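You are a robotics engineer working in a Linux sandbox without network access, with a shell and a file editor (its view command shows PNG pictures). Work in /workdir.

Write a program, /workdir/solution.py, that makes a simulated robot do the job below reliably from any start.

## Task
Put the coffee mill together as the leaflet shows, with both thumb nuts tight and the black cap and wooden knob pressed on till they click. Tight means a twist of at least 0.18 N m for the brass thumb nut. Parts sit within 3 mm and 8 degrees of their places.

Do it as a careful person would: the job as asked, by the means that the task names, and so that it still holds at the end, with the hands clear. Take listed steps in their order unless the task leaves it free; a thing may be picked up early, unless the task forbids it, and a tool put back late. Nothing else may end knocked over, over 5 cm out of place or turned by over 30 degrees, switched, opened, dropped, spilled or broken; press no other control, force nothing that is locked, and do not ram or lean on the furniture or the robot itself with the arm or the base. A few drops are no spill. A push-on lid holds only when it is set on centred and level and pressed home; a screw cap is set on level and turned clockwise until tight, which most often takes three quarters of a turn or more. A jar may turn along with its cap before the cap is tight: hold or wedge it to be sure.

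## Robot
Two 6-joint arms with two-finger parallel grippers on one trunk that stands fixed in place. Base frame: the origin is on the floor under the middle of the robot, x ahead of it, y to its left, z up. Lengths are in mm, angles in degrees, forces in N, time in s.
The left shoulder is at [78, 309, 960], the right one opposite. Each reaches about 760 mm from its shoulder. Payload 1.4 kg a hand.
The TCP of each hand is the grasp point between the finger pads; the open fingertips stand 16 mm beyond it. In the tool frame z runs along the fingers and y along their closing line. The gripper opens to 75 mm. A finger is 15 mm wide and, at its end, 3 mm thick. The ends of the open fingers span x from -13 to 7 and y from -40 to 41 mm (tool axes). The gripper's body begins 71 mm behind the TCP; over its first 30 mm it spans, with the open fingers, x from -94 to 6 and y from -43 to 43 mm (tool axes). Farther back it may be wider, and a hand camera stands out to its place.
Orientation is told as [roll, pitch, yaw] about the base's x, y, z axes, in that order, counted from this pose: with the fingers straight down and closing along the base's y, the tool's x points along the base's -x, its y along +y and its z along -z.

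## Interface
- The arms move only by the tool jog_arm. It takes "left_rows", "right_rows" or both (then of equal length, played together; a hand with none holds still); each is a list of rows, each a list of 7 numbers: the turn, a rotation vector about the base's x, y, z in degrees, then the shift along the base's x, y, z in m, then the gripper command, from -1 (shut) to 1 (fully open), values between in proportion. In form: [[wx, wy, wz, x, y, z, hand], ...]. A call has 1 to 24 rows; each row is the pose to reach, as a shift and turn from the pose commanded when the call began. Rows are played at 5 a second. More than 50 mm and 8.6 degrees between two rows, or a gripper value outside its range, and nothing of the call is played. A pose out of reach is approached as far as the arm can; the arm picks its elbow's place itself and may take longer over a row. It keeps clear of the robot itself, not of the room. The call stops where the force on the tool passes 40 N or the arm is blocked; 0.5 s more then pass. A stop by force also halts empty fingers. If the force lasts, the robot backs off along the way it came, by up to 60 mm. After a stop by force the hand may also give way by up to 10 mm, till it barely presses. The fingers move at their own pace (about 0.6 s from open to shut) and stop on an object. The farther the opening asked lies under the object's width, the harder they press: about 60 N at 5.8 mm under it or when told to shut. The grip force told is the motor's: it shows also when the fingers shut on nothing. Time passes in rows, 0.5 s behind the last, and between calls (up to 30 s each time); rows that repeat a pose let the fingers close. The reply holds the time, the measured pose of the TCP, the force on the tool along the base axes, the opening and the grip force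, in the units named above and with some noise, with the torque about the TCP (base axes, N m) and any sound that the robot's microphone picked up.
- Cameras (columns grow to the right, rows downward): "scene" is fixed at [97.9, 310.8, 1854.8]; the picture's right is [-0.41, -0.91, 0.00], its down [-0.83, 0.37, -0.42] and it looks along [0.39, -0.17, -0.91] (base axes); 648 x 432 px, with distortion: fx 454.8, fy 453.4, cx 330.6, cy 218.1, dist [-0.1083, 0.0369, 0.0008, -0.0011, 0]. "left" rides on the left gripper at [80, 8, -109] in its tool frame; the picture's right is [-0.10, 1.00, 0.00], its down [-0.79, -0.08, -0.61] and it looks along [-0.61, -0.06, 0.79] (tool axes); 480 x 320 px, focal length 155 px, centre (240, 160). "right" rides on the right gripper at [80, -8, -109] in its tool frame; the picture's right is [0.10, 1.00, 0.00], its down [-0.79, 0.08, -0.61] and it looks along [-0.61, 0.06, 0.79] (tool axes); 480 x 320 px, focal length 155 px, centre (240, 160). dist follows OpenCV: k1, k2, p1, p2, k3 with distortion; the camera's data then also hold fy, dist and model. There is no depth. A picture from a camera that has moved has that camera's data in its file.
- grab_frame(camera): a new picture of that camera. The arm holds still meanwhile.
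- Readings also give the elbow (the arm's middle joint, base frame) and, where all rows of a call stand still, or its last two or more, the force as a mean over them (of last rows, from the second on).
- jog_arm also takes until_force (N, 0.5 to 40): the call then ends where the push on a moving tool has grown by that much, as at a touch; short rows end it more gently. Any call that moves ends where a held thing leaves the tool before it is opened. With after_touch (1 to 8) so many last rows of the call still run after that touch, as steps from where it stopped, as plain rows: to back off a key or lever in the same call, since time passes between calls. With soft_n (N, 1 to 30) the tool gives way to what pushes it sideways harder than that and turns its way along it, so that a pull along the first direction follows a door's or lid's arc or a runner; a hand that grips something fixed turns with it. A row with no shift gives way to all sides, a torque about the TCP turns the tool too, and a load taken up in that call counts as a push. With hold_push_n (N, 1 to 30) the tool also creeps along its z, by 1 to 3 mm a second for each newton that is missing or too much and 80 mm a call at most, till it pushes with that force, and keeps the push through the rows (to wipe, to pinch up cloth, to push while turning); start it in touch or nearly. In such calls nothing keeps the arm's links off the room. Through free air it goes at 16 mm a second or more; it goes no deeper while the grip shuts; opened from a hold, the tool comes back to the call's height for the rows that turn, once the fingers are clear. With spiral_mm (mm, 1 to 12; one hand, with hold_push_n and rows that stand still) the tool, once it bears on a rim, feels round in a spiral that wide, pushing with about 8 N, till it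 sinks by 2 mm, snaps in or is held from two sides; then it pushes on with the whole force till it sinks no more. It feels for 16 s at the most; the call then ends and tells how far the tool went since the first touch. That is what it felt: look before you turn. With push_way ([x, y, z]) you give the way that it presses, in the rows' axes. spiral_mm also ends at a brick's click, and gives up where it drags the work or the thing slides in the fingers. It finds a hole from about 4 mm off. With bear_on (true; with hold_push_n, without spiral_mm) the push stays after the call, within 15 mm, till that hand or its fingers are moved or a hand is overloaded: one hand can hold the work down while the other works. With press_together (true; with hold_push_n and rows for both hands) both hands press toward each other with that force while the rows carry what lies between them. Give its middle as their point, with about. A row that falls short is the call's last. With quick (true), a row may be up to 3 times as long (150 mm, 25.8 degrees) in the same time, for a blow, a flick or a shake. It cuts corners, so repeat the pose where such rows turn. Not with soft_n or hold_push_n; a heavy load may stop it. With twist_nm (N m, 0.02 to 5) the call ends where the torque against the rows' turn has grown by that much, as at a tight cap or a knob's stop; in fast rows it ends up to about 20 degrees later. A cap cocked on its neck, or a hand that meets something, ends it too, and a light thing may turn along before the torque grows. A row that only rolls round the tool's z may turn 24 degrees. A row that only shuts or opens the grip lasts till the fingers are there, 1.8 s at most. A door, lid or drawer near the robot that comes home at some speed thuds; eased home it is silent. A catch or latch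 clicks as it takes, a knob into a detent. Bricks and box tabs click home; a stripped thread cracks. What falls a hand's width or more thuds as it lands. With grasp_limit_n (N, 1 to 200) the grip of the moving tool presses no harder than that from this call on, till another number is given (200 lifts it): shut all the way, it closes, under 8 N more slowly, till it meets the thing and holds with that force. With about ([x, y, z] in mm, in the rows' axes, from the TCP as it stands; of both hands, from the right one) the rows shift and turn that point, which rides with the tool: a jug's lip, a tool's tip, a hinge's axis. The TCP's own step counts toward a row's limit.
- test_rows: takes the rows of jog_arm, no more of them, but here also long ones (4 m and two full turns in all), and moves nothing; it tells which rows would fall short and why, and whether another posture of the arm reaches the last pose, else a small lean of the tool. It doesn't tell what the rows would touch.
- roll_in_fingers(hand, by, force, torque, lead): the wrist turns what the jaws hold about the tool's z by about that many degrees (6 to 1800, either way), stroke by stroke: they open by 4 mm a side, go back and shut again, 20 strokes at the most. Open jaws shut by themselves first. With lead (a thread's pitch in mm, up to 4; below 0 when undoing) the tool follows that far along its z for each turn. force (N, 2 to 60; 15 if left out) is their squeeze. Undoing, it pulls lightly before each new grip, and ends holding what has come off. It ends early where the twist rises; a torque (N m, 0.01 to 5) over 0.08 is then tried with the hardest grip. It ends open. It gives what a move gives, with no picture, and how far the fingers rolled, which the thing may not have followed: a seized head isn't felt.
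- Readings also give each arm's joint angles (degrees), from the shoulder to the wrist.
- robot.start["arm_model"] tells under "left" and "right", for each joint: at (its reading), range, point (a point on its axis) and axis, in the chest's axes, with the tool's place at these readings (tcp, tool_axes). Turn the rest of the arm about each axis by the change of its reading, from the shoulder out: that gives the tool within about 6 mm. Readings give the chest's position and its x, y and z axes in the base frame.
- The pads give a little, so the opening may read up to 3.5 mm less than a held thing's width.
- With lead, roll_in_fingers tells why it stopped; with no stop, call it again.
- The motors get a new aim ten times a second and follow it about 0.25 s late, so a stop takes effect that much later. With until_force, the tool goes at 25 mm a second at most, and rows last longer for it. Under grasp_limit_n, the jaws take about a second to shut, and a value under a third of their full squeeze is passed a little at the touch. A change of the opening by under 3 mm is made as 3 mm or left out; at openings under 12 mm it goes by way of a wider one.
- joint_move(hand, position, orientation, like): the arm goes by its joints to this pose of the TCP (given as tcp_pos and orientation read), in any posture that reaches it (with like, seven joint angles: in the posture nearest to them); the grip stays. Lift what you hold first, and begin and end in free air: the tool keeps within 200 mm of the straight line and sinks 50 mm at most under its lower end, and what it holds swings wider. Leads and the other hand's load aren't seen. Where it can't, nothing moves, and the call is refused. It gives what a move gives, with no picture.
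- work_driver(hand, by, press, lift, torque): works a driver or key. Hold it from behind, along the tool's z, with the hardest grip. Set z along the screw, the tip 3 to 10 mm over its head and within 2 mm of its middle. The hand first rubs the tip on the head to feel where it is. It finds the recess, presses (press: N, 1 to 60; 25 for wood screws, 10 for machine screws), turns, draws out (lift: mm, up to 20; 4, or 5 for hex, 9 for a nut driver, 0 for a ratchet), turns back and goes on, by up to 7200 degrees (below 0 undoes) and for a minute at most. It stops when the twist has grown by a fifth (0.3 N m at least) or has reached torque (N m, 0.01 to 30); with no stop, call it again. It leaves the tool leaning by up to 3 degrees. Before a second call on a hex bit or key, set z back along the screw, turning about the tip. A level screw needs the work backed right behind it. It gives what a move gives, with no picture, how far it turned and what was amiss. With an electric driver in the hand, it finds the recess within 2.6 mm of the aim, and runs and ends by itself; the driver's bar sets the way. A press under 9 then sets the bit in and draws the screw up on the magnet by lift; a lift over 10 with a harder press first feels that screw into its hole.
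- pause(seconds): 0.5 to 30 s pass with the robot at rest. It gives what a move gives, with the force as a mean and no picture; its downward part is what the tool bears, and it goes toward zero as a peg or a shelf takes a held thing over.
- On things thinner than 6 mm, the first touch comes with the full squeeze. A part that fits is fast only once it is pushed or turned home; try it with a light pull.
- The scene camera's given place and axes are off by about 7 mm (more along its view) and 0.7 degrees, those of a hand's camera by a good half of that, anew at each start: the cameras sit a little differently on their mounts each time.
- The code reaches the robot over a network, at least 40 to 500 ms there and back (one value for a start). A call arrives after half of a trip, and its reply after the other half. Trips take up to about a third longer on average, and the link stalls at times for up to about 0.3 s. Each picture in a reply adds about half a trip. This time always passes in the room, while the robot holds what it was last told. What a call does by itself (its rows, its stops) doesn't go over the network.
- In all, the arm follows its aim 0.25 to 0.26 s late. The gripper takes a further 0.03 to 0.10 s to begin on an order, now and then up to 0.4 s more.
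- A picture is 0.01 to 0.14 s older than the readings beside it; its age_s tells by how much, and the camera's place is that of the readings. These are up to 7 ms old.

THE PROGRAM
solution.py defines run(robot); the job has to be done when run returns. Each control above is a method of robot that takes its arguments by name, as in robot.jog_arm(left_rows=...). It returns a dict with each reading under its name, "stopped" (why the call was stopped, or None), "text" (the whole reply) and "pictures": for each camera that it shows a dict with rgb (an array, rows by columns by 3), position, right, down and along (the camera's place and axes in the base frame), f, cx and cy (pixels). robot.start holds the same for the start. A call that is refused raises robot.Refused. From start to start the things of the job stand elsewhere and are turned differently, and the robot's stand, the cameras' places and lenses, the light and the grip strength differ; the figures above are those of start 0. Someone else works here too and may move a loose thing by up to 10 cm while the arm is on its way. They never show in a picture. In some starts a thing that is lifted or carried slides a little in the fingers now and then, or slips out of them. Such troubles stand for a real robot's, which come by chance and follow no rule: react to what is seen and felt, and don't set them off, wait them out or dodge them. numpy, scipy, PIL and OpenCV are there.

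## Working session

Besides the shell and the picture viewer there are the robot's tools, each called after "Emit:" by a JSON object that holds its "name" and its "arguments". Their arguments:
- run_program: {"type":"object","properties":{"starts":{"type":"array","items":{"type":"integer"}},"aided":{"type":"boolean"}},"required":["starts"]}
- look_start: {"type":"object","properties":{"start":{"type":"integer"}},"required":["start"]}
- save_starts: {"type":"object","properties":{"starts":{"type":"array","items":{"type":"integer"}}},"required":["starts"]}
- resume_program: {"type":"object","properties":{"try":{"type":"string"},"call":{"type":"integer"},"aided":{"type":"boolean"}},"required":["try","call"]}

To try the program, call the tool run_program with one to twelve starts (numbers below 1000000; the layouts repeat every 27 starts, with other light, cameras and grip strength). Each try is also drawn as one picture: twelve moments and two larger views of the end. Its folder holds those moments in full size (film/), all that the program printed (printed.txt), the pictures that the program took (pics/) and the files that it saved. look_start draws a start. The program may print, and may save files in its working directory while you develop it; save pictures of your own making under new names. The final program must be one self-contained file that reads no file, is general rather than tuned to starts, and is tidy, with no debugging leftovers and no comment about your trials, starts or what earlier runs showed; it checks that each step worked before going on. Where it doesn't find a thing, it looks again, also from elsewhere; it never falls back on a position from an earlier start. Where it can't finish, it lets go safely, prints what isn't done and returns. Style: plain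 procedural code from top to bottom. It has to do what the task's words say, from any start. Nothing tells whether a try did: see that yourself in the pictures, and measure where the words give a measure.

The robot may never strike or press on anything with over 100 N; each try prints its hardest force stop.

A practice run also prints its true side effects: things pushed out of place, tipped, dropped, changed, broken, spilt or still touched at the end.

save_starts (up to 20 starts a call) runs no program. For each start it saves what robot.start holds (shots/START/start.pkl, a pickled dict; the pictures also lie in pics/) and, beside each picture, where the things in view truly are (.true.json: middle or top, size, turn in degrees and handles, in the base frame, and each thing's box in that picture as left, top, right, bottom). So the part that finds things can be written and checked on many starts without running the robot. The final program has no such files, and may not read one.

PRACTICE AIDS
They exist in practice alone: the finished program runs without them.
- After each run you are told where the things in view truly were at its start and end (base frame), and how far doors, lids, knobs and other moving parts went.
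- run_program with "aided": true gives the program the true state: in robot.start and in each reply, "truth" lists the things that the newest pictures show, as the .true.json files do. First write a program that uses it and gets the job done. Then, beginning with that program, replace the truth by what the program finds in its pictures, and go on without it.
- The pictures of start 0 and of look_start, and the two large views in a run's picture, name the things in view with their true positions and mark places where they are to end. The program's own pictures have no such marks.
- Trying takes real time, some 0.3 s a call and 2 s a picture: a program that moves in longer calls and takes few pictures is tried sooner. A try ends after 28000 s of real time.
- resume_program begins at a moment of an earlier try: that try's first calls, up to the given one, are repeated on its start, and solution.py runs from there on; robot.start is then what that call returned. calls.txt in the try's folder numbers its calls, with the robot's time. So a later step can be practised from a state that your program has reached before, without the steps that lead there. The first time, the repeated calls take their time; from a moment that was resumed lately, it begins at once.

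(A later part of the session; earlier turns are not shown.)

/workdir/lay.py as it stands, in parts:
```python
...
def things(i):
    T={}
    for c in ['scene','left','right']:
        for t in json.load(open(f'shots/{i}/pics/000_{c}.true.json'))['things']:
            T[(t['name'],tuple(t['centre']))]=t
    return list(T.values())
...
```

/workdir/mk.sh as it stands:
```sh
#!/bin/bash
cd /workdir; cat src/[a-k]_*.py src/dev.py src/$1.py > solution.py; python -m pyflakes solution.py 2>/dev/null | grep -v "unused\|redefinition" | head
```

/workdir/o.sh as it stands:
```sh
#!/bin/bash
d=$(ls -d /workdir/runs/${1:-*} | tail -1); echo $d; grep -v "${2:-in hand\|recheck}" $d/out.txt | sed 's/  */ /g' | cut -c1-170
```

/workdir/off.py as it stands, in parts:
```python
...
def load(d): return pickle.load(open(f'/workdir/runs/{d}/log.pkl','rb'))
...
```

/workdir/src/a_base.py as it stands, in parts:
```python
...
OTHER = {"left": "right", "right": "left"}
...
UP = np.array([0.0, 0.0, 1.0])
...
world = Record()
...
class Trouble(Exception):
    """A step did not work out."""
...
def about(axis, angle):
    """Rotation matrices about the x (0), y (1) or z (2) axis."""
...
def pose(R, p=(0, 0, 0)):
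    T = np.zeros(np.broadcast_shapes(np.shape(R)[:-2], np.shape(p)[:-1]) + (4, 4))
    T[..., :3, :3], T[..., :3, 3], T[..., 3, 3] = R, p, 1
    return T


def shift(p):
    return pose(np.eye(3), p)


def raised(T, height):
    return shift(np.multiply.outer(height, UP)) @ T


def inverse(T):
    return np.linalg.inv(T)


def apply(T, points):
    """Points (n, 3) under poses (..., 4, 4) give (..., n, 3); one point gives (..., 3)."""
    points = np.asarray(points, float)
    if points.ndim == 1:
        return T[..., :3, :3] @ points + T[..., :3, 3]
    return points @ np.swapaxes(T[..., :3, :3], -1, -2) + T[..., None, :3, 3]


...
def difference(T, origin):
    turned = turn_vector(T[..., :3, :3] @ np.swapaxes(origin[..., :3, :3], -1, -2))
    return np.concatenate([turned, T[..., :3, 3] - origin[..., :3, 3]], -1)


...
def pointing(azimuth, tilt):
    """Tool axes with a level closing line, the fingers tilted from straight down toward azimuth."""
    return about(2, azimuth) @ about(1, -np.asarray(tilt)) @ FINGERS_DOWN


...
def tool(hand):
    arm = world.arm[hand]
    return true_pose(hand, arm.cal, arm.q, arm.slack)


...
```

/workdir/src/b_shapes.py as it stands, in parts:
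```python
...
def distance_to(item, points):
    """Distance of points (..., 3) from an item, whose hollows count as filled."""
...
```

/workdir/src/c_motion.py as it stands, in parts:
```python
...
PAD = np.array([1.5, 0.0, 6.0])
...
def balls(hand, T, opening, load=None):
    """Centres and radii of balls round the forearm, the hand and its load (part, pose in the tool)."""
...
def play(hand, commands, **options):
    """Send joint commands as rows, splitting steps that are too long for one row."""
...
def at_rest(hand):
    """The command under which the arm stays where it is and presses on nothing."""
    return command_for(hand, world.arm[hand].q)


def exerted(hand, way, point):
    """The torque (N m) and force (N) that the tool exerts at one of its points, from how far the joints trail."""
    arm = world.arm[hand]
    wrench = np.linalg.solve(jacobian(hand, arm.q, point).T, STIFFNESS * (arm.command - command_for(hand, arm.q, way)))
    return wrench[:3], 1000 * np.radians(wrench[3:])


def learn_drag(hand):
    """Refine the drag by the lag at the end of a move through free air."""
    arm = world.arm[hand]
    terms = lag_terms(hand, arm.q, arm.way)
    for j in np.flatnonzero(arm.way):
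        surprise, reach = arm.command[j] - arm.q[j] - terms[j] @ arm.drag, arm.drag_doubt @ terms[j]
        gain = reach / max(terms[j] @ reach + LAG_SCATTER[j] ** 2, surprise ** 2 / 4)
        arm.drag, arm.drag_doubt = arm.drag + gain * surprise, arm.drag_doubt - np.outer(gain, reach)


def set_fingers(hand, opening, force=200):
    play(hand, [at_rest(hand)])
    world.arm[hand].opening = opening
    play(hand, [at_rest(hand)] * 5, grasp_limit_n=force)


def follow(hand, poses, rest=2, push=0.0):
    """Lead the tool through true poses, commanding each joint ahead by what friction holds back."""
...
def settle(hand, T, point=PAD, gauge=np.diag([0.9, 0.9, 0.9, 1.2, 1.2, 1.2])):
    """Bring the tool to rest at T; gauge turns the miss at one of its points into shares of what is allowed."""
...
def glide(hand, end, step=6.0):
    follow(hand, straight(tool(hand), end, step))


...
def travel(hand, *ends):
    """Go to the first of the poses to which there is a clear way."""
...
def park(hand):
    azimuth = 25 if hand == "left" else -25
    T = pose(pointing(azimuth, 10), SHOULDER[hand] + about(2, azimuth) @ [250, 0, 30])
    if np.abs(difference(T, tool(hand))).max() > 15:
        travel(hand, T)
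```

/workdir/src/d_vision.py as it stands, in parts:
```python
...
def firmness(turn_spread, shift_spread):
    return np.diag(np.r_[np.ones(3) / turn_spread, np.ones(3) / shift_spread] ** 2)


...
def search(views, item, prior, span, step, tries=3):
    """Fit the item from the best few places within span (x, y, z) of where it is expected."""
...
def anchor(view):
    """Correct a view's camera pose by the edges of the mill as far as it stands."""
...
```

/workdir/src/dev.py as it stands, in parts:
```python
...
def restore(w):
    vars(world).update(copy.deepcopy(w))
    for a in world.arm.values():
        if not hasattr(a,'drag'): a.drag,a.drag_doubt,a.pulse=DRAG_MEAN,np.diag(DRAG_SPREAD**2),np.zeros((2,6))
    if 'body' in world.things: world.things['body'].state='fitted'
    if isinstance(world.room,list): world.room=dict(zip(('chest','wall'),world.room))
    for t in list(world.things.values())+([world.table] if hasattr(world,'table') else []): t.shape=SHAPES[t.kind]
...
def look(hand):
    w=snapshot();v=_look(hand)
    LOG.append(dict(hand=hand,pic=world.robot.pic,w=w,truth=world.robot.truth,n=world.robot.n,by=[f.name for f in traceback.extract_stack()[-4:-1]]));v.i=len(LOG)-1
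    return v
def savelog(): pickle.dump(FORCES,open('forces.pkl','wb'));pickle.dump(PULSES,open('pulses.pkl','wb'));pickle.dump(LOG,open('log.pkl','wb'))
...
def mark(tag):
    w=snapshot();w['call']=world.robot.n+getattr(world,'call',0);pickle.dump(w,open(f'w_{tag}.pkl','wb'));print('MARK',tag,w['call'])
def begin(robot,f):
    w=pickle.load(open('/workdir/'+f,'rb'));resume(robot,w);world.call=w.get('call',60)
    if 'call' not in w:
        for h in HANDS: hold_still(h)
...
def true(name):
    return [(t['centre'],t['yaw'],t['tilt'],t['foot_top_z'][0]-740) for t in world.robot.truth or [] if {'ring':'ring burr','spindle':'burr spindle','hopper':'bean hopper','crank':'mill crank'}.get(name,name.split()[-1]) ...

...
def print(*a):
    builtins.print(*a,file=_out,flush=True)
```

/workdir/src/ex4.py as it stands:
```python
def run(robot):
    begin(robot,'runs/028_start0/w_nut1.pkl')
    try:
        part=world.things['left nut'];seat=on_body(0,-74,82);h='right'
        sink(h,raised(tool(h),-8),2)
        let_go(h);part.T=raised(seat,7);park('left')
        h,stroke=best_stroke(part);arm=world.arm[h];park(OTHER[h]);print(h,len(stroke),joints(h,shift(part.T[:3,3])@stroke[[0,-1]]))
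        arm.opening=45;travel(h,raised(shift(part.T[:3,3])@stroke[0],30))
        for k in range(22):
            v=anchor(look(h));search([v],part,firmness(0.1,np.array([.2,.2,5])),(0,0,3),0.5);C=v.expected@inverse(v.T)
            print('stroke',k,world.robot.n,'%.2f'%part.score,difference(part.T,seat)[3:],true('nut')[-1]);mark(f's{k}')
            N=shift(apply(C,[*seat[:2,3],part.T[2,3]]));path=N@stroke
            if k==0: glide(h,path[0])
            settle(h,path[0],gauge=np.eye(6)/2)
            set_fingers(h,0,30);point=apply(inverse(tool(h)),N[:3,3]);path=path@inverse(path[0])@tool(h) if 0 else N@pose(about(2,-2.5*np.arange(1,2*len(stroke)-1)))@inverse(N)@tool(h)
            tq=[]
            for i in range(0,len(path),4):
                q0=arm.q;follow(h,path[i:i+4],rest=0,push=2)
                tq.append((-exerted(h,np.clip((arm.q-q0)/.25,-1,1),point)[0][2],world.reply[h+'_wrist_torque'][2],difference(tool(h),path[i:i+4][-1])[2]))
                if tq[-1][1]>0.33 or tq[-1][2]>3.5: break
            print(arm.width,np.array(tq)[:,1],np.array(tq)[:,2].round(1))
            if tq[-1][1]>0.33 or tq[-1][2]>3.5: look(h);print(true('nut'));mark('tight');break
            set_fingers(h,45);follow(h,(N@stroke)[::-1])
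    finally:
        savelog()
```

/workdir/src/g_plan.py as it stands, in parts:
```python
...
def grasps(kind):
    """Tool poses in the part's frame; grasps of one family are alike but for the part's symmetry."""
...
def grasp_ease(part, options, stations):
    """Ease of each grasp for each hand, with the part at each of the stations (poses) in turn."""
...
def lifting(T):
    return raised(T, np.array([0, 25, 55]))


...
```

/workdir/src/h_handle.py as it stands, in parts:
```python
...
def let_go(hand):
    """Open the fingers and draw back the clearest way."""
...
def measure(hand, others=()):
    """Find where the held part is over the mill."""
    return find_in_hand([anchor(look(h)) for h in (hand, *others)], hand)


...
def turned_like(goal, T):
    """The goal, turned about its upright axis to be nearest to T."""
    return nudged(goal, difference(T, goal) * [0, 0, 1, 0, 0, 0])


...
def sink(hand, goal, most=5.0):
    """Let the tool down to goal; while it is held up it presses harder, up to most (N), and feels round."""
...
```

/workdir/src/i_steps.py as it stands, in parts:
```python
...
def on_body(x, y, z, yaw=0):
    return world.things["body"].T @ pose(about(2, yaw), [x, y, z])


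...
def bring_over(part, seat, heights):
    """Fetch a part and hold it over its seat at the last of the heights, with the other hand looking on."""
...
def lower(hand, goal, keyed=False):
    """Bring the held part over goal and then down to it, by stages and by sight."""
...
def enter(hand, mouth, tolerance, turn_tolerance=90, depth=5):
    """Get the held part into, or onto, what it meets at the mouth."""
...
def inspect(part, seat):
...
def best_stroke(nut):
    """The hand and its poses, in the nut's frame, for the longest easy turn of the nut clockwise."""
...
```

Emit:
{"name": "resume_program", "arguments": {"try": "028_start0", "call": 376, "aided": true}}

```text
start 0: the program ran to its end; ended at 1157 s after 296 calls; force stops 0; side effects: none; picture: runs/030_start0/film.png
truly, at the start (base frame, mm): grounds drawer middle [523.0, -332.0, 761.0], turned -16.0 degrees; ring burr middle [524.0, 345.0, 749.0], turned 86.0 degrees; burr spindle middle [683.0, 69.0, 806.0], turned -53.0 degrees; bean hopper middle [420.0, -49.0, 763.0], turned -48.0 degrees; brass bush middle [432.0, 346.0, 749.0], turned 161.0 degrees; hopper lid middle [545.0, 497.0, 752.0], turned 77.0 degrees; grind dial middle [452.0, 112.0, 749.0], turned 45.0 degrees; mill crank middle [567.0, -209.0, 755.0], turned -157.0 degrees; brass thumb nut middle [659.0, -200.0, 749.0], turned 104.0 degrees; brass thumb nut middle [539.0, -133.0, 749.0], turned 80.0 degrees; black spindle cap middle [477.0, 217.0, 750.0], turned -174.0 degrees; wooden crank knob middle [426.0, -208.0, 754.0], turned 67.0 degrees; leaflet middle [679.0, 456.0, 888.0], turned -93.0 degrees
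truly, at the end (base frame, mm): grounds drawer middle [565.0, 102.0, 771.0], turned -92.0 degrees; ring burr middle [581.0, 101.0, 809.0], turned 56.0 degrees; burr spindle middle [582.0, 102.0, 866.0], turned -53.0 degrees; bean hopper middle [582.0, 101.0, 841.0], turned -92.0 degrees; brass bush middle [432.0, 346.0, 749.0], turned 161.0 degrees; grind dial middle [405.0, 213.0, 749.0], turned 59.0 degrees; mill crank middle [567.0, -209.0, 755.0], turned -157.0 degrees; brass thumb nut middle [659.0, -200.0, 749.0], turned 104.0 degrees; brass thumb nut middle [579.0, 28.0, 834.0], turned 48.0 degrees; black spindle cap middle [477.0, 217.0, 750.0], turned -174.0 degrees; wooden crank knob middle [426.0, -208.0, 754.0], turned 67.0 degrees; leaflet middle [679.0, 456.0, 888.0], turned -93.0 degrees
```

```bash
cd /workdir && ./o.sh "" "MARK s\|sink"
```

```text
/workdir/runs/030_start0
right 15 [[ 24.09 63.82 47.81 33.59 45.71 45.88]
 [ 37.67 48.79 80.35 -1.95 -18.4 -13.47]]
stroke 0 10 0.73 [-0.1 -0. 7.08] ([579.0, 28.0, 838.0], 134.0, 0, 89.0)
28.6 [0.06 0.08 0.1 0.11 0.1 0.13 0.1 ] [0.3 0.6 0.6 0.7 0.8 0.7 1. ]
stroke 1 24 0.65 [-0.09 -0.02 6.72] ([579.0, 28.0, 838.0], 64.0, 0, 89.0)
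28.4 [0.1 0.09 0.12 0.09 0.07 0.09 0.07] [0.2 0.9 0.6 0.6 0.8 1.1 1.1]
stroke 2 37 0.72 [-0.16 -0.03 6.48] ([579.0, 28.0, 838.0], -3.0, 0, 89.0)
29.2 [0.08 0.07 0.09 0.11 0.12 0.07 0.07] [0.2 0.6 0.5 0.8 0.8 1.1 0.9]
stroke 3 50 0.68 [-0.27 -0.03 6.35] ([579.0, 28.0, 837.0], -72.0, 0, 88.0)
29.0 [0.11 0.08 0.1 0.08 0.04 0.09 0.1 ] [0.3 0.3 0.6 0.6 0.8 0.8 1. ]
stroke 4 63 0.66 [-0.27 -0.04 6.09] ([579.0, 28.0, 837.0], -142.0, 0, 88.0)
28.1 [0.07 0.1 0.09 0.11 0.09 0.1 0.08] [0.3 0.3 0.6 0.7 1. 0.8 0.8]
stroke 5 76 0.65 [-0.31 -0.06 5.8 ] ([579.0, 28.0, 837.0], 148.0, 0, 88.0)
29.0 [0.09 0.1 0.11 0.12 0.1 0.08 0.1 ] [0.5 0.5 0.3 0.7 0.7 0.6 0.9]
stroke 6 89 0.65 [-0.27 -0.07 5.82] ([579.0, 28.0, 837.0], 79.0, 0, 88.0)
29.0 [0.1 0.07 0.09 0.1 0.11 0.07 0.08] [0.3 0.4 0.5 0.6 0.6 0.8 0.9]
stroke 7 102 0.68 [-0.36 -0.07 5.47] ([579.0, 28.0, 837.0], 9.0, 0, 88.0)
28.4 [0.07 0.08 0.11 0.08 0.11 0.09 0.08] [0.4 0.6 0.6 0.9 0.6 0.9 0.9]
stroke 8 115 0.67 [-0.29 -0.09 5.3 ] ([579.0, 28.0, 836.0], -60.0, 0, 87.0)
29.0 [0.08 0.08 0.09 0.08 0.12 0.12 0.12] [0.1 0.3 0.5 0.8 0.7 0.8 0.8]
stroke 9 128 0.69 [-0.35 -0.1 5.06] ([579.0, 28.0, 836.0], -129.0, 0, 87.0)
29.0 [0.08 0.07 0.06 0.08 0.1 0.09 0.11] [0.4 0.5 0.7 0.6 0.7 0.6 0.8]
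stroke 10 141 0.66 [-0.26 -0.11 4.92] ([579.0, 28.0, 836.0], 161.0, 0, 87.0)
28.4 [0.1 0.1 0.11 0.1 0.13 0.11 0.07] [-0.2 0.3 0.5 0.4 0.7 0.5 0.6]
stroke 11 154 0.69 [-0.33 -0.12 4.71] ([579.0, 28.0, 836.0], 91.0, 0, 87.0)
28.8 [0.07 0.13 0.09 0.11 0.1 0.09 0.11] [0.2 0.5 0.5 0.6 0.6 0.7 0.8]
stroke 12 167 0.66 [-0.31 -0.13 4.5 ] ([579.0, 28.0, 836.0], 22.0, 0, 87.0)
29.2 [0.09 0.07 0.08 0.04 0.1 0.11 0.07] [0.2 0.3 0.3 0.4 0.7 0.9 0.8]
stroke 13 180 0.66 [-0.3 -0.14 4.34] ([579.0, 28.0, 835.0], -47.0, 0, 86.0)
28.4 [0.07 0.07 0.05 0.07 0.08 0.09 0.07] [0.2 0.3 0.4 0.5 0.6 0.6 0.5]
stroke 14 193 0.67 [-0.28 -0.15 4.18] ([579.0, 28.0, 835.0], -118.0, 0, 86.0)
28.6 [0.06 0.08 0.06 0.08 0.05 0.1 0.07] [0.2 0.6 0.2 0.4 0.4 0.6 0.9]
stroke 15 206 0.69 [-0.31 -0.16 4.01] ([579.0, 28.0, 835.0], 174.0, 0, 86.0)
29.2 [0.07 0.08 0.05 0.09 0.08 0.1 0.08] [0.3 0.2 0.5 0.6 0.6 0.8 0.7]
stroke 16 219 0.64 [-0.35 -0.17 3.77] ([579.0, 28.0, 835.0], 104.0, 0, 86.0)
28.6 [0.11 0.08 0.06 0.08 0.11 0.1 0.11] [-0. 0.3 0.2 0.5 0.7 0.9 0.9]
stroke 17 232 0.71 [-0.31 -0.18 3.54] ([579.0, 28.0, 835.0], 34.0, 0, 86.0)
28.4 [0.08 0.06 0.06 0.09 0.09 0.12 0.09] [0.3 0.3 0.3 0.3 0.5 0.5 0.6]
stroke 18 245 0.62 [-0.41 -0.19 3.46] ([579.0, 28.0, 835.0], -34.0, 0, 86.0)
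29.2 [0.03 0.07 0.1 0.12 0.12 0.11 0.08] [0.1 0.3 0.4 0.2 0.4 0.7 0.6]
stroke 19 258 0.64 [-0.36 -0.2 3.16] ([579.0, 28.0, 834.0], -103.0, 0, 85.0)
29.0 [0.06 0.1 0.07 0.12 0.12 0.08 0.1 ] [0.1 0.2 0.3 0.7 0.8 0.8 1.1]
stroke 20 271 0.63 [-0.39 -0.21 2.91] ([579.0, 28.0, 834.0], -173.0, 0, 85.0)
28.4 [0.07 0.12 0.07 0.08 0.12 0.07 0.07] [0.1 0.4 0.6 0.4 0.5 0.5 0.7]
stroke 21 284 0.66 [-0.32 -0.22 2.82] ([579.0, 28.0, 834.0], 117.0, 0, 85.0)
29.0 [0.09 0.1 0.11 0.1 0.08 0.08 0.1 ] [0.3 0.3 0.5 0. 0.5 0.6 0.5]
```

```bash
cd /workdir && grep "MARK s21" runs/030_start0/out.txt && python - <<'E'
p='src/ex4.py';s=open(p).read()
s=s.replace("runs/028_start0/w_nut1.pkl","runs/030_start0/w_s21.pkl")
s=s.replace("        sink(h,raised(tool(h),-8),2)\n        let_go(h);part.T=raised(seat,7);park('left')\n","")
s=s.replace("arm.opening=45;travel(h,raised(shift(part.T[:3,3])@stroke[0],30))","pass")
s=s.replace("tq[-1][1]>0.33 or tq[-1][2]>3.5","tq[-1][1]>0.5 or tq[-1][2]>6").replace("len(path),4)","len(path),2)").replace("i:i+4","i:i+2")
open(p,'w').write(s)
E
./mk.sh ex4
```

```text
MARK s21 660
```

Emit:
{"name": "resume_program", "arguments": {"try": "030_start0", "call": 660, "aided": true}}

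```text
start 0: the program ran to its end; ended at 1437 s after 217 calls; force stops 0; side effects: mill nut1 is still touched; picture: runs/031_start0/film.png
truly, at the start (base frame, mm): grounds drawer middle [523.0, -332.0, 761.0], turned -16.0 degrees; ring burr middle [524.0, 345.0, 749.0], turned 86.0 degrees; burr spindle middle [683.0, 69.0, 806.0], turned -53.0 degrees; bean hopper middle [420.0, -49.0, 763.0], turned -48.0 degrees; brass bush middle [432.0, 346.0, 749.0], turned 161.0 degrees; hopper lid middle [545.0, 497.0, 752.0], turned 77.0 degrees; grind dial middle [452.0, 112.0, 749.0], turned 45.0 degrees; mill crank middle [567.0, -209.0, 755.0], turned -157.0 degrees; brass thumb nut middle [659.0, -200.0, 749.0], turned 104.0 degrees; brass thumb nut middle [539.0, -133.0, 749.0], turned 80.0 degrees; black spindle cap middle [477.0, 217.0, 750.0], turned -174.0 degrees; wooden crank knob middle [426.0, -208.0, 754.0], turned 67.0 degrees; leaflet middle [679.0, 456.0, 888.0], turned -93.0 degrees
truly, at the end (base frame, mm): grounds drawer middle [565.0, 102.0, 771.0], turned -92.0 degrees; ring burr middle [581.0, 101.0, 809.0], turned 56.0 degrees; burr spindle middle [582.0, 102.0, 866.0], turned -53.0 degrees; bean hopper middle [582.0, 101.0, 841.0], turned -92.0 degrees; brass bush middle [432.0, 346.0, 749.0], turned 161.0 degrees; grind dial middle [405.0, 213.0, 749.0], turned 59.0 degrees; mill crank middle [567.0, -209.0, 755.0], turned -157.0 degrees; brass thumb nut middle [659.0, -200.0, 749.0], turned 104.0 degrees; brass thumb nut middle [579.0, 28.0, 832.0], turned 120.0 degrees; black spindle cap middle [477.0, 217.0, 750.0], turned -174.0 degrees; wooden crank knob middle [426.0, -208.0, 754.0], turned 67.0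 degrees; leaflet middle [679.0, 456.0, 888.0], turned -93.0 degrees
```

```bash
cd /workdir && ./o.sh "" "MARK s\|sink" | tail -16
```

```text
stroke 5 98 0.70 [-0.41 -0.27 1.82] ([579.0, 28.0, 833.0], 152.0, 0, 84.0)
28.6 [0.07 0.08 0.09 0.11 0.1 0.1 0.11 0.07 0.09 0.12 0.07 0.09 0.08] [ 0.3 -0.1 0.3 0.4 0.4 0.2 0.4 0.4 0.6 0.4 0.6 0.5 0.6]
stroke 6 117 0.66 [-0.41 -0.28 1.72] ([579.0, 28.0, 833.0], 89.0, 0, 84.0)
29.0 [0.1 0.11 0.09 0.1 0.09 0.08 0.11 0.11 0.07 0.03 0.05 0.07 0.08] [ 0.1 -0.1 0.4 0.5 0.5 0.5 0.1 0.5 0.4 0.8 0.5 0.6 0.6]
stroke 7 136 0.58 [-0.43 -0.29 1.69] ([579.0, 28.0, 833.0], 25.0, 0, 84.0)
29.2 [0.07 0.08 0.07 0.12 0.1 0.11 0.08 0.06 0.06 0.08 0.09 0.12 0.11] [0.2 0.1 0.1 0.4 0.3 0.2 0.3 0.3 0.3 0.7 0.7 0.7 0.7]
stroke 8 155 0.63 [-0.34 -0.3 1.5 ] ([579.0, 28.0, 833.0], -39.0, 0, 84.0)
29.2 [0.09 0.05 0.12 0.06 0.07 0.09 0.09 0.06 0.08 0.09 0.08 0.09 0.05] [ 0. 0.3 -0.4 -0. 0.4 0.5 0.4 0.2 0.4 0.8 0.4 0.6 0.4]
stroke 9 174 0.62 [-0.28 -0.31 1.17] ([579.0, 28.0, 832.0], -104.0, 0, 83.0)
28.8 [0.12 0.1 0.03 0.09 0.07 0.11 0.07 0.09 0.09 0.07 0.07 0.08 0.07] [-0.1 0. -0.3 0.2 -0.1 0. 0.1 -0. 0.3 0.4 0.6 0.6 0.5]
stroke 10 193 0.65 [-0.31 -0.31 1.01] ([579.0, 28.0, 832.0], -170.0, 0, 83.0)
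28.6 [0.05 0.04 0.08 0.11 0.1 0.09 0.09 0.09 0.09 0.06 0.13 0.27 0.41] [-0. -0.3 -0.1 0. 0.2 -0.1 0.3 0.1 0.1 0.2 0.3 0.8 1.6]
stroke 11 212 0.64 [-0.37 -0.32 0.78] ([579.0, 28.0, 832.0], 125.0, 0, 83.0)
28.4 [0.49 0.56] [1. 0.9]
[([659.0, -200.0, 749.0], 104.0, 0, 0.0), ([579.0, 28.0, 832.0], 120.0, 0, 83.0)]
MARK tight 877
```

```bash
cd /workdir && python - <<'E'
p='src/c_motion.py';s=open(p).read()
a=s.index('def exerted(');b=s.index('def learn_drag')
s=s[:a]+s[b:]
s=s.replace('''    play(hand, [at_rest(hand)])
    world.arm[hand].opening = opening
    play(hand, [at_rest(hand)] * 5, grasp_limit_n=force)''','''    if world.arm[hand].opening == 0:
        play(hand, [at_rest(hand)])
    world.arm[hand].opening = opening
    play(hand, [at_rest(hand)] * 4, grasp_limit_n=force)''')
open(p,'w').write(s)
E
cat >> src/i_steps.py <<'E'
def tighten(nut, seat):
    """Run the nut down by strokes, in short steps near its seat, till the twist has grown enough."""
    hand, stroke = best_stroke(nut)
    park(OTHER[hand])
    world.arm[hand].opening, twists = 45, [0.1]
    travel(hand, shift(nut.T[:3, 3] + 30 * UP) @ stroke[0])
    glide(hand, shift(nut.T[:3, 3]) @ stroke[0])
    for count in range(700 // len(stroke)):
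        if count % 3 == 0:
            view = anchor(look(hand))
            if search([view], nut, firmness(0.1, np.array([0.2, 0.2, 5])), (0, 0, 3), 0.5) < 0.3:
                raise Trouble("the nut is not on its stud")
            height = nut.T[2, 3] - seat[2, 3]
            axis = shift(apply(view.expected @ inverse(view.T), seat[:3, 3] + height * UP))
            print("  stroke", count, len(stroke), world.robot.n, "%.2f %.2f" % (nut.score, height), np.array(twists[-3:]))
        settle(hand, axis @ stroke[0], gauge=np.eye(6) / 2.5)
        set_fingers(hand, 0, 28)
        path = axis @ pose(about(2, -np.arange(4, 5 * len(stroke) - 4, 4))) @ inverse(axis) @ tool(hand)
        height -= NUT_PITCH * 4 * len(path) / 360
        for piece in np.array_split(path, 1 if height > 0.5 else len(path)):
            follow(hand, piece, rest=0, push=2)
            twists.append(world.reply[hand + "_wrist_torque"][2])
            if min(twists[-1], twists[-2] + 0.15) - np.median(twists) > NUT_TWIST:
                print("  tight", count, world.robot.n, height, np.array(twists[-6:]), np.median(twists))
                return let_go(hand)
        set_fingers(hand, 45)
        follow(hand, axis @ stroke[::-1], rest=1)
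    raise Trouble("the nut does not get tight")


NUT_PITCH, NUT_TWIST = 1.0, 0.27


E
cat > src/ex4.py <<'E'
def run(robot):
    begin(robot,'runs/031_start0/w_tight.pkl')
    try:
        let_go('right');n=world.things['left nut'];n.T=on_body(0,-74,83);n.state='fitted'
        part=world.things['right nut']
        h,seat=bring_over(part,on_body(0,74,83),[6,25,45])
        T=enter(h,raised(seat,20),0.35);sink(h,raised(turned_like(seat,T),6)@inverse(T)@tool(h),3);let_go(h)
        tighten(part,seat);inspect(part,seat);mark('nuts')
        part=world.things['bush']
        h,seat=bring_over(part,on_body(0,0,103),[4,30,65,110])
        lower(h,raised(seat,97));enter(h,raised(seat,89),0.8);enter(h,raised(seat,75),0.5);lower(h,raised(seat,44))
        enter(h,raised(seat,37),0.5);lower(h,raised(seat,19));T=enter(h,raised(seat,12),0.4);let_go(h);inspect(part,seat);mark('bush')
        part=world.things['lid']
        h,seat=bring_over(part,on_body(0,0,119),[0,30,60,95])
        lower(h,raised(seat,81));T=enter(h,raised(seat,73),0.8);sink(h,turned_like(seat,T)@inverse(T)@tool(h));let_go(h);inspect(part,seat);mark('lid')
    finally:
        savelog()
E
./mk.sh ex4
```

```text
(no output)
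```

Emit:
{"name": "resume_program", "arguments": {"try": "031_start0", "call": 877, "aided": true}}

```text
start 0: the program crashed; ended at 2213 s after 461 calls; force stops 0; side effects: none; picture: runs/032_start0/film.png
truly, at the start (base frame, mm): grounds drawer middle [523.0, -332.0, 761.0], turned -16.0 degrees; ring burr middle [524.0, 345.0, 749.0], turned 86.0 degrees; burr spindle middle [683.0, 69.0, 806.0], turned -53.0 degrees; bean hopper middle [420.0, -49.0, 763.0], turned -48.0 degrees; brass bush middle [432.0, 346.0, 749.0], turned 161.0 degrees; hopper lid middle [545.0, 497.0, 752.0], turned 77.0 degrees; grind dial middle [452.0, 112.0, 749.0], turned 45.0 degrees; mill crank middle [567.0, -209.0, 755.0], turned -157.0 degrees; brass thumb nut middle [659.0, -200.0, 749.0], turned 104.0 degrees; brass thumb nut middle [539.0, -133.0, 749.0], turned 80.0 degrees; black spindle cap middle [477.0, 217.0, 750.0], turned -174.0 degrees; wooden crank knob middle [426.0, -208.0, 754.0], turned 67.0 degrees; leaflet middle [679.0, 456.0, 888.0], turned -93.0 degrees
truly, at the end (base frame, mm): grounds drawer middle [565.0, 102.0, 771.0], turned -92.0 degrees; ring burr middle [581.0, 101.0, 809.0], turned 56.0 degrees; burr spindle middle [582.0, 102.0, 866.0], turned -53.0 degrees; bean hopper middle [582.0, 101.0, 841.0], turned -92.0 degrees; brass bush middle [432.0, 346.0, 749.0], turned 161.0 degrees; hopper lid middle [545.0, 497.0, 752.0], turned 77.0 degrees; grind dial middle [405.0, 213.0, 749.0], turned 59.0 degrees; mill crank middle [567.0, -209.0, 755.0], turned -157.0 degrees; brass thumb nut middle [584.0, 176.0, 832.0], turned 94.0 degrees; brass thumb nut middle [579.0, 28.0, 832.0], turned 120.0 degrees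; wooden crank knob middle [426.0, -208.0, 754.0], turned 67.0 degrees; leaflet middle [679.0, 456.0, 888.0], turned -93.0 degrees
Traceback (most recent call last):
  File "solution.py", line 1688, in run
    h,seat=bring_over(part,on_body(0,0,103),[4,30,65,110])
           ~~~~~~~~~~^^^^^^^^^^^^^^^^^^^^^^^^^^^^^^^^^^^^^
  File "solution.py", line 1536, in bring_over
    hand, goal = fetch(part, raised(seat, np.array(heights)))
                 ~~~~~^^^^^^^^^^^^^^^^^^^^^^^^^^^^^^^^^^^^^^^
  File "solution.py", line 1382, in fetch
    move = plan(part, stations)
  File "solution.py", line 1275, in plan
    raise Trouble(f"the {part.name} cannot be reached")
<run_path>.Trouble: the bush cannot be reached
```

```bash
cd /workdir && ./o.sh
```

```text
/workdir/runs/032_start0
 plan right nut right False 0.26 0.97 0.9066092648261577 [10.85 66.94 55.3 22.78 -1.1 -1.6 ] [28.89 48.72 91.64 4.65 0.12 0.15]
 settled [ 0.96 -0.12 0.26 0.75 -0.08 -1.82]
 width 28.6 59.5
 weight 0.48606913728033707
 down [-0.07 -0.21 -0.15 -0.4 0.97 0.24]
 plan right nut left True 0.91 0.98 0.9066092648261577 [-38.83 59.41 70.08 16.85 10.16 14.83] [ -8.9 41.78 80.72 26.79 -17.67 -27.07]
 settled [-0.34 -0.05 -0.05 -0.78 0.68 1.18]
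 width 29.0 60.1
 weight -0.18509183960984665
 watch [ 39.97 -43.56 25.37 252.4 -31.39 27.77]
 aim 55 [ -0.34 -1.39 -0. 3.88 -8.24 -15.24] [ -0.2 -1.02 -0. 18.02 -24.66 -3.39]
 aim 58 [-0.05 -0.13 -0. 0.95 1.06 -3.62] [-0.04 -0.17 -0. 4.58 2.71 -0.8 ]
 aim 64 [-0.47 0.5 -0. -0.01 0.53 0.05] [-0.15 0.17 -0. -0.06 1.52 0.01]
 aim 67 [-0.77 0.46 -0.01 -0.36 -0.24 0.27] [-0.25 0.16 -0. -1.17 -0.66 0.06]
 aim 70 [-0.61 0.22 -0. -0.14 0.14 0.33] [-0.2 0.09 -0. -0.58 0.42 0.07]
 sink 72 0.0 [ 0.25 -0.05 -0.14 -0.5 -0.73 3.37]
 sink 73 1.0 [ 0.37 0.32 -0.04 -1.62 0.22 -2.77]
 enter 75 [ 0.36 0.27 -0.62 -1.31 0.16 -6.4 ] [([583.0, 175.0, 846.0], 105.0, 1, 97.0), ([579.0, 28.0, 832.0], 120.0, 0, 83.0)]
 sink 76 0.0 [ 0.25 0. -0.04 -0.59 -0.44 6.09]
 sink 77 0 [ 0.25 -0.05 -0.04 -0.2 -0.28 5.46]
 sink 78 1 [ 0.4 0.28 -0.16 -0.72 -0.03 -0.42]
 stroke 0 11 85 0.55 5.42 [0.1]
 stroke 3 11 103 0.56 5.22 [0.09 0.09 0.08]
 stroke 6 11 119 0.59 4.66 [0.08 0.06 0.07]
 stroke 9 11 135 0.64 4.38 [0.07 0.07 0.08]
 stroke 12 11 151 0.75 3.82 [0.03 0.06 0.08]
 stroke 15 11 167 0.75 3.46 [0.08 0.1 0.07]
 stroke 18 11 183 0.76 3.07 [0.11 0.09 0.11]
 stroke 21 11 199 0.76 2.71 [0.04 0.11 0.1 ]
 stroke 24 11 215 0.78 2.39 [0.11 0.04 0.07]
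 stroke 27 11 231 0.79 2.00 [0.07 0.12 0.08]
 stroke 30 11 247 0.78 1.68 [0.1 0.09 0.09]
 stroke 33 11 263 0.73 1.32 [0.1 0.09 0.1 ]
 stroke 36 11 279 0.76 0.95 [0.06 0.09 0.08]
 stroke 39 11 295 0.75 0.49 [0.09 0.09 0.09]
 stroke 42 11 345 0.78 0.12 [0.1 0.1 0.1]
 stroke 45 11 394 0.79 -0.21 [0.12 0.1 0.11]
 stroke 48 11 443 0.80 -0.61 [0.08 0.04 0.07]
 tight 48 456 -0.7474784853833474 [0.07 0.1 0.14 0.26 0.34 0.42] 0.09
 INSPECT right nut 0.72 57 [ 0.07 -0.24 0. -0.15 0.27 -0.39] [([584.0, 176.0, 832.0], 94.0, 0, 83.0), ([579.0, 28.0, 832.0], 120.0, 0, 83.0)]
MARK nuts 1338
```

```bash
cd /workdir && cat > t7.py <<'E'
from off import *
restore(pickle.load(open('runs/027_start0/w_hopper.pkl','rb')))
part=world.things['bush'];o=grasps('bush')
print(grasp_ease(part,o,lifting(part.T)).max())
for z in (4,7,10,30,65,110): print(z,grasp_ease(part,o,raised(on_body(0,0,103),np.array([z]))).max())
for tilt in (20,35,48):
  T=on_body(0,0,107)@pose(pointing(-20,tilt),[0,0,19])@shift(-PAD)
  for op in (42,32):
    c,r=balls('left',T,op);g=distance_to(world.things['hopper'],c)-r;print(tilt,op,g.min(),g.argmin())
E
python t7.py
```

```text
0.998166475274067
4 -0.012270323104865791
7 -0.006786165650065107
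10 0.33392515320585553
30 0.987905040936511
65 0.9975757498798729
110 0.9909676134162879
20 42 2.677093917435741 21
20 32 2.6807791271993437 21
35 42 2.696632529157455 21
35 32 2.7003177389210578 21
48 42 2.247525153112292 21
48 32 2.251210362875895 21
```

```bash
cd /workdir && cat > src/ex4.py <<'E'
def run(robot):
    begin(robot,'runs/027_start0/w_hopper.pkl');print(time.time()%10000)
    try:
        world.things['hopper'].T=on_body(0,0,78,90)
        part=world.things['bush']
        h,seat=bring_over(part,on_body(0,0,103),[12,30,65,110])
        lower(h,raised(seat,97));enter(h,raised(seat,89),0.8);enter(h,raised(seat,75),0.5);lower(h,raised(seat,44))
        enter(h,raised(seat,37),0.5);lower(h,raised(seat,19));T=enter(h,raised(seat,12),0.4);let_go(h);inspect(part,seat);mark('bush')
        part=world.things['lid']
        h,seat=bring_over(part,on_body(0,0,119),[0,30,60,95])
        lower(h,raised(seat,81));T=enter(h,raised(seat,73),0.8);sink(h,turned_like(seat,T)@inverse(T)@tool(h));let_go(h);inspect(part,seat);mark('lid')
        part=world.things['dial']
        h,seat=bring_over(part,on_body(0,0,142),[0,30,72])
        lower(h,raised(seat,58));T=enter(h,raised(seat,50),0.5);mark('dial0');sink(h,turned_like(seat,T)@inverse(T)@tool(h),3)
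        print(difference(measure(h,[OTHER[h]]),seat),true('dial'),true('spindle'));mark('dial1')
    finally:
        savelog();print(time.time()%10000,time.process_time())
E
./mk.sh ex4
```

```text
(no output)
```

Emit:
{"name": "resume_program", "arguments": {"try": "027_start0", "call": 328, "aided": true}}

```text
start 0: the program crashed; ended at 721 s after 105 calls; force stops 0; side effects: none; picture: runs/033_start0/film.png
truly, at the start (base frame, mm): grounds drawer middle [523.0, -332.0, 761.0], turned -16.0 degrees; ring burr middle [524.0, 345.0, 749.0], turned 86.0 degrees; burr spindle middle [683.0, 69.0, 806.0], turned -53.0 degrees; bean hopper middle [420.0, -49.0, 763.0], turned -48.0 degrees; brass bush middle [432.0, 346.0, 749.0], turned 161.0 degrees; hopper lid middle [545.0, 497.0, 752.0], turned 77.0 degrees; grind dial middle [452.0, 112.0, 749.0], turned 45.0 degrees; mill crank middle [567.0, -209.0, 755.0], turned -157.0 degrees; brass thumb nut middle [659.0, -200.0, 749.0], turned 104.0 degrees; brass thumb nut middle [539.0, -133.0, 749.0], turned 80.0 degrees; black spindle cap middle [477.0, 217.0, 750.0], turned -174.0 degrees; wooden crank knob middle [426.0, -208.0, 754.0], turned 67.0 degrees; leaflet middle [679.0, 456.0, 888.0], turned -93.0 degrees
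truly, at the end (base frame, mm): grounds drawer middle [565.0, 102.0, 771.0], turned -92.0 degrees; burr spindle middle [582.0, 102.0, 866.0], turned -52.0 degrees; bean hopper middle [581.0, 102.0, 841.0], turned -91.0 degrees; brass bush middle [582.0, 102.0, 861.0], turned 130.0 degrees; hopper lid middle [561.0, 569.0, 752.0], turned 78.0 degrees; grind dial middle [405.0, 213.0, 749.0], turned 59.0 degrees; mill crank middle [567.0, -209.0, 755.0], turned -157.0 degrees; brass thumb nut middle [659.0, -200.0, 749.0], turned 104.0 degrees; brass thumb nut middle [539.0, -133.0, 749.0], turned 80.0 degrees; black spindle cap middle [477.0, 217.0, 750.0], turned -174.0 degrees; wooden crank knob middle [426.0, -208.0, 754.0], turned 67.0 degrees; leaflet middle [679.0, 456.0, 888.0], turned -93.0 degrees; red tape gun middle [350.0, 879.0, 769.0], turned 8.0 degrees
Traceback (most recent call last):
  File "solution.py", line 1688, in run
    h,seat=bring_over(part,on_body(0,0,119),[0,30,60,95])
           ~~~~~~~~~~^^^^^^^^^^^^^^^^^^^^^^^^^^^^^^^^^^^^
  File "solution.py", line 1536, in bring_over
    hand, goal = fetch(part, raised(seat, np.array(heights)))
                 ~~~~~^^^^^^^^^^^^^^^^^^^^^^^^^^^^^^^^^^^^^^^
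  File "solution.py", line 1384, in fetch
    pick(part, move)
    ~~~~^^^^^^^^^^^^
  File "solution.py", line 1331, in pick
    recheck(views, part, span)
    ~~~~~~~^^^^^^^^^^^^^^^^^^^
  File "solution.py", line 1292, in recheck
    raise Trouble(f"the {part.name} is no longer where it was")
<run_path>.Trouble: the lid is no longer where it was
```

```bash
cd /workdir && ./o.sh
```

```text
/workdir/runs/033_start0
8977.442101955414
 plan bush left True 0.42 1.00 0.5425398138969691 [ 8.32 25.49 150.88 -44.36 0.57 0.49] [-19.92 33.31 95.8 2.89 -0.7 -0.63]
 settled [-0.38 0.41 -0.25 -1.07 -0.01 1.53]
 width 25.7 59.9
 weight 0.3348149804874643
 watch [ 59.59 -22.32 15.41 247.45 -30.16 27.41]
 lower 26 [-0.77 -2.17 -0. -0.99 -3.68 14.31] 0.33
 lower 29 [ 0.21 0.59 0. 0.93 1.24 11.84] -0.11
 lower 32 [ 0.44 1.22 0. -0.82 1.66 -2.65] 0.06
 aim 34 [-0.58 -1.95 0. 0.96 -1.66 1.11] [-0.18 -0.61 0. 1.18 -2.07 0.25]
 aim 38 [-0.76 -1.9 -0. 0.53 0.2 0.43] [-0.25 -0.62 -0. 0.65 0.25 0.1 ]
 sink 40 0.0 [ 0.16 0.23 0.05 -1.88 0.97 0.66]
 enter 42 [-0.31 -0.14 -1.2 -1.7 0.21 -4.79] [([580.0, 102.0, 937.0], 129.0, 1, 187.0)]
 aim 44 [ 0.29 -0.46 0. 1.84 -0.24 -2.74] [ 0.06 -0.24 0. 3.83 -0.54 -0.61]
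 aim 49 [-0.08 0.01 -0. 0.18 -0.62 -1.78] [-0.05 -0.06 -0. 0.47 -1.28 -0.4 ]
 aim 53 [-0.01 -0.04 0. 0.38 -0.47 -0.57] [-0.01 -0.03 0. 0.8 -0.96 -0.13]
 sink 55 0.0 [ 0.05 0.23 0.05 -0.72 0.96 3.07]
 sink 56 1.0 [ 0.3 0.74 0.08 -3.7 1.96 -2.94]
 enter 58 [ 0.5 0.89 -1.48 -3.57 2.46 -7.33] [([578.0, 104.0, 920.0], 129.0, 1, 171.0)]
 lower 60 [ 0.46 0.89 -0. -3.49 2.46 23.66] 0.06
 lower 63 [-0.76 -1.83 0. -1.32 1.5 19.49] 0.17
 lower 66 [ 0.52 1.65 0. 0.1 1.01 -0.32] 0.18
 aim 68 [-1.06 -2.61 -0. 0.54 -1.27 -0.17] [-0.36 -0.88 -0. 1.11 -2.55 -0.04]
 aim 71 [-0.21 0.22 -0. 0.73 -1.12 -0.22] [-0.07 0.07 -0. 1.5 -2.25 -0.05]
 aim 76 [ 0.4 0.34 0. -0.29 0.36 -1.33] [ 0.12 0.07 0. -0.33 0.63 -0.3 ]
 sink 78 0.0 [-0.09 0.25 -0.01 -0.65 0.31 -0.71]
 enter 80 [-0.03 0.45 -0.94 -1.08 0.35 -5.31] [([581.0, 102.0, 884.0], 129.0, 0, 135.0)]
 lower 82 [ 0.07 0.47 -0. -1.04 0.34 12.68] 0.26
 lower 85 [-0.31 -0.6 -0. 0.7 -0.17 1.2 ] 0.23
 aim 87 [ 0.05 -0.04 0. -0.21 0.02 -1.58] [-0. -0.07 0. 0.04 -0.16 -0.35]
 sink 89 0.0 [-0.08 0.04 0.02 0.6 -0.26 3.89]
 sink 90 1.0 [-0.23 -0.29 0. 0.97 -0.22 2.91]
 sink 91 2.0 [-0.24 -0.22 0.01 0.71 -0.28 2.59]
 sink 92 3.0 [-0.17 -0.17 0.03 0.63 -0.38 2.07]
 sink 93 4.0 [-0.23 0.04 -0.13 -0.13 -0.41 0.86]
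 enter 95 [ 1.08 2.58 -1.41 1.02 -0.33 -3.01] [([582.0, 102.0, 861.0], 130.0, 3, 111.0)]
 INSPECT bush 0.54 74 [-0.7 0.36 -0.08 0.38 -0.21 9.13] [([582.0, 102.0, 861.0], 130.0, 3, 111.0)]
MARK bush 428
 plan lid left True 0.95 0.99 0.9841592403019759 [23.81 45.3 96.15 3.55 0.41 0.57] [-19.99 41.24 73.65 30.12 -0.5 -0.71]
9118.643065690994 5.81119438
```

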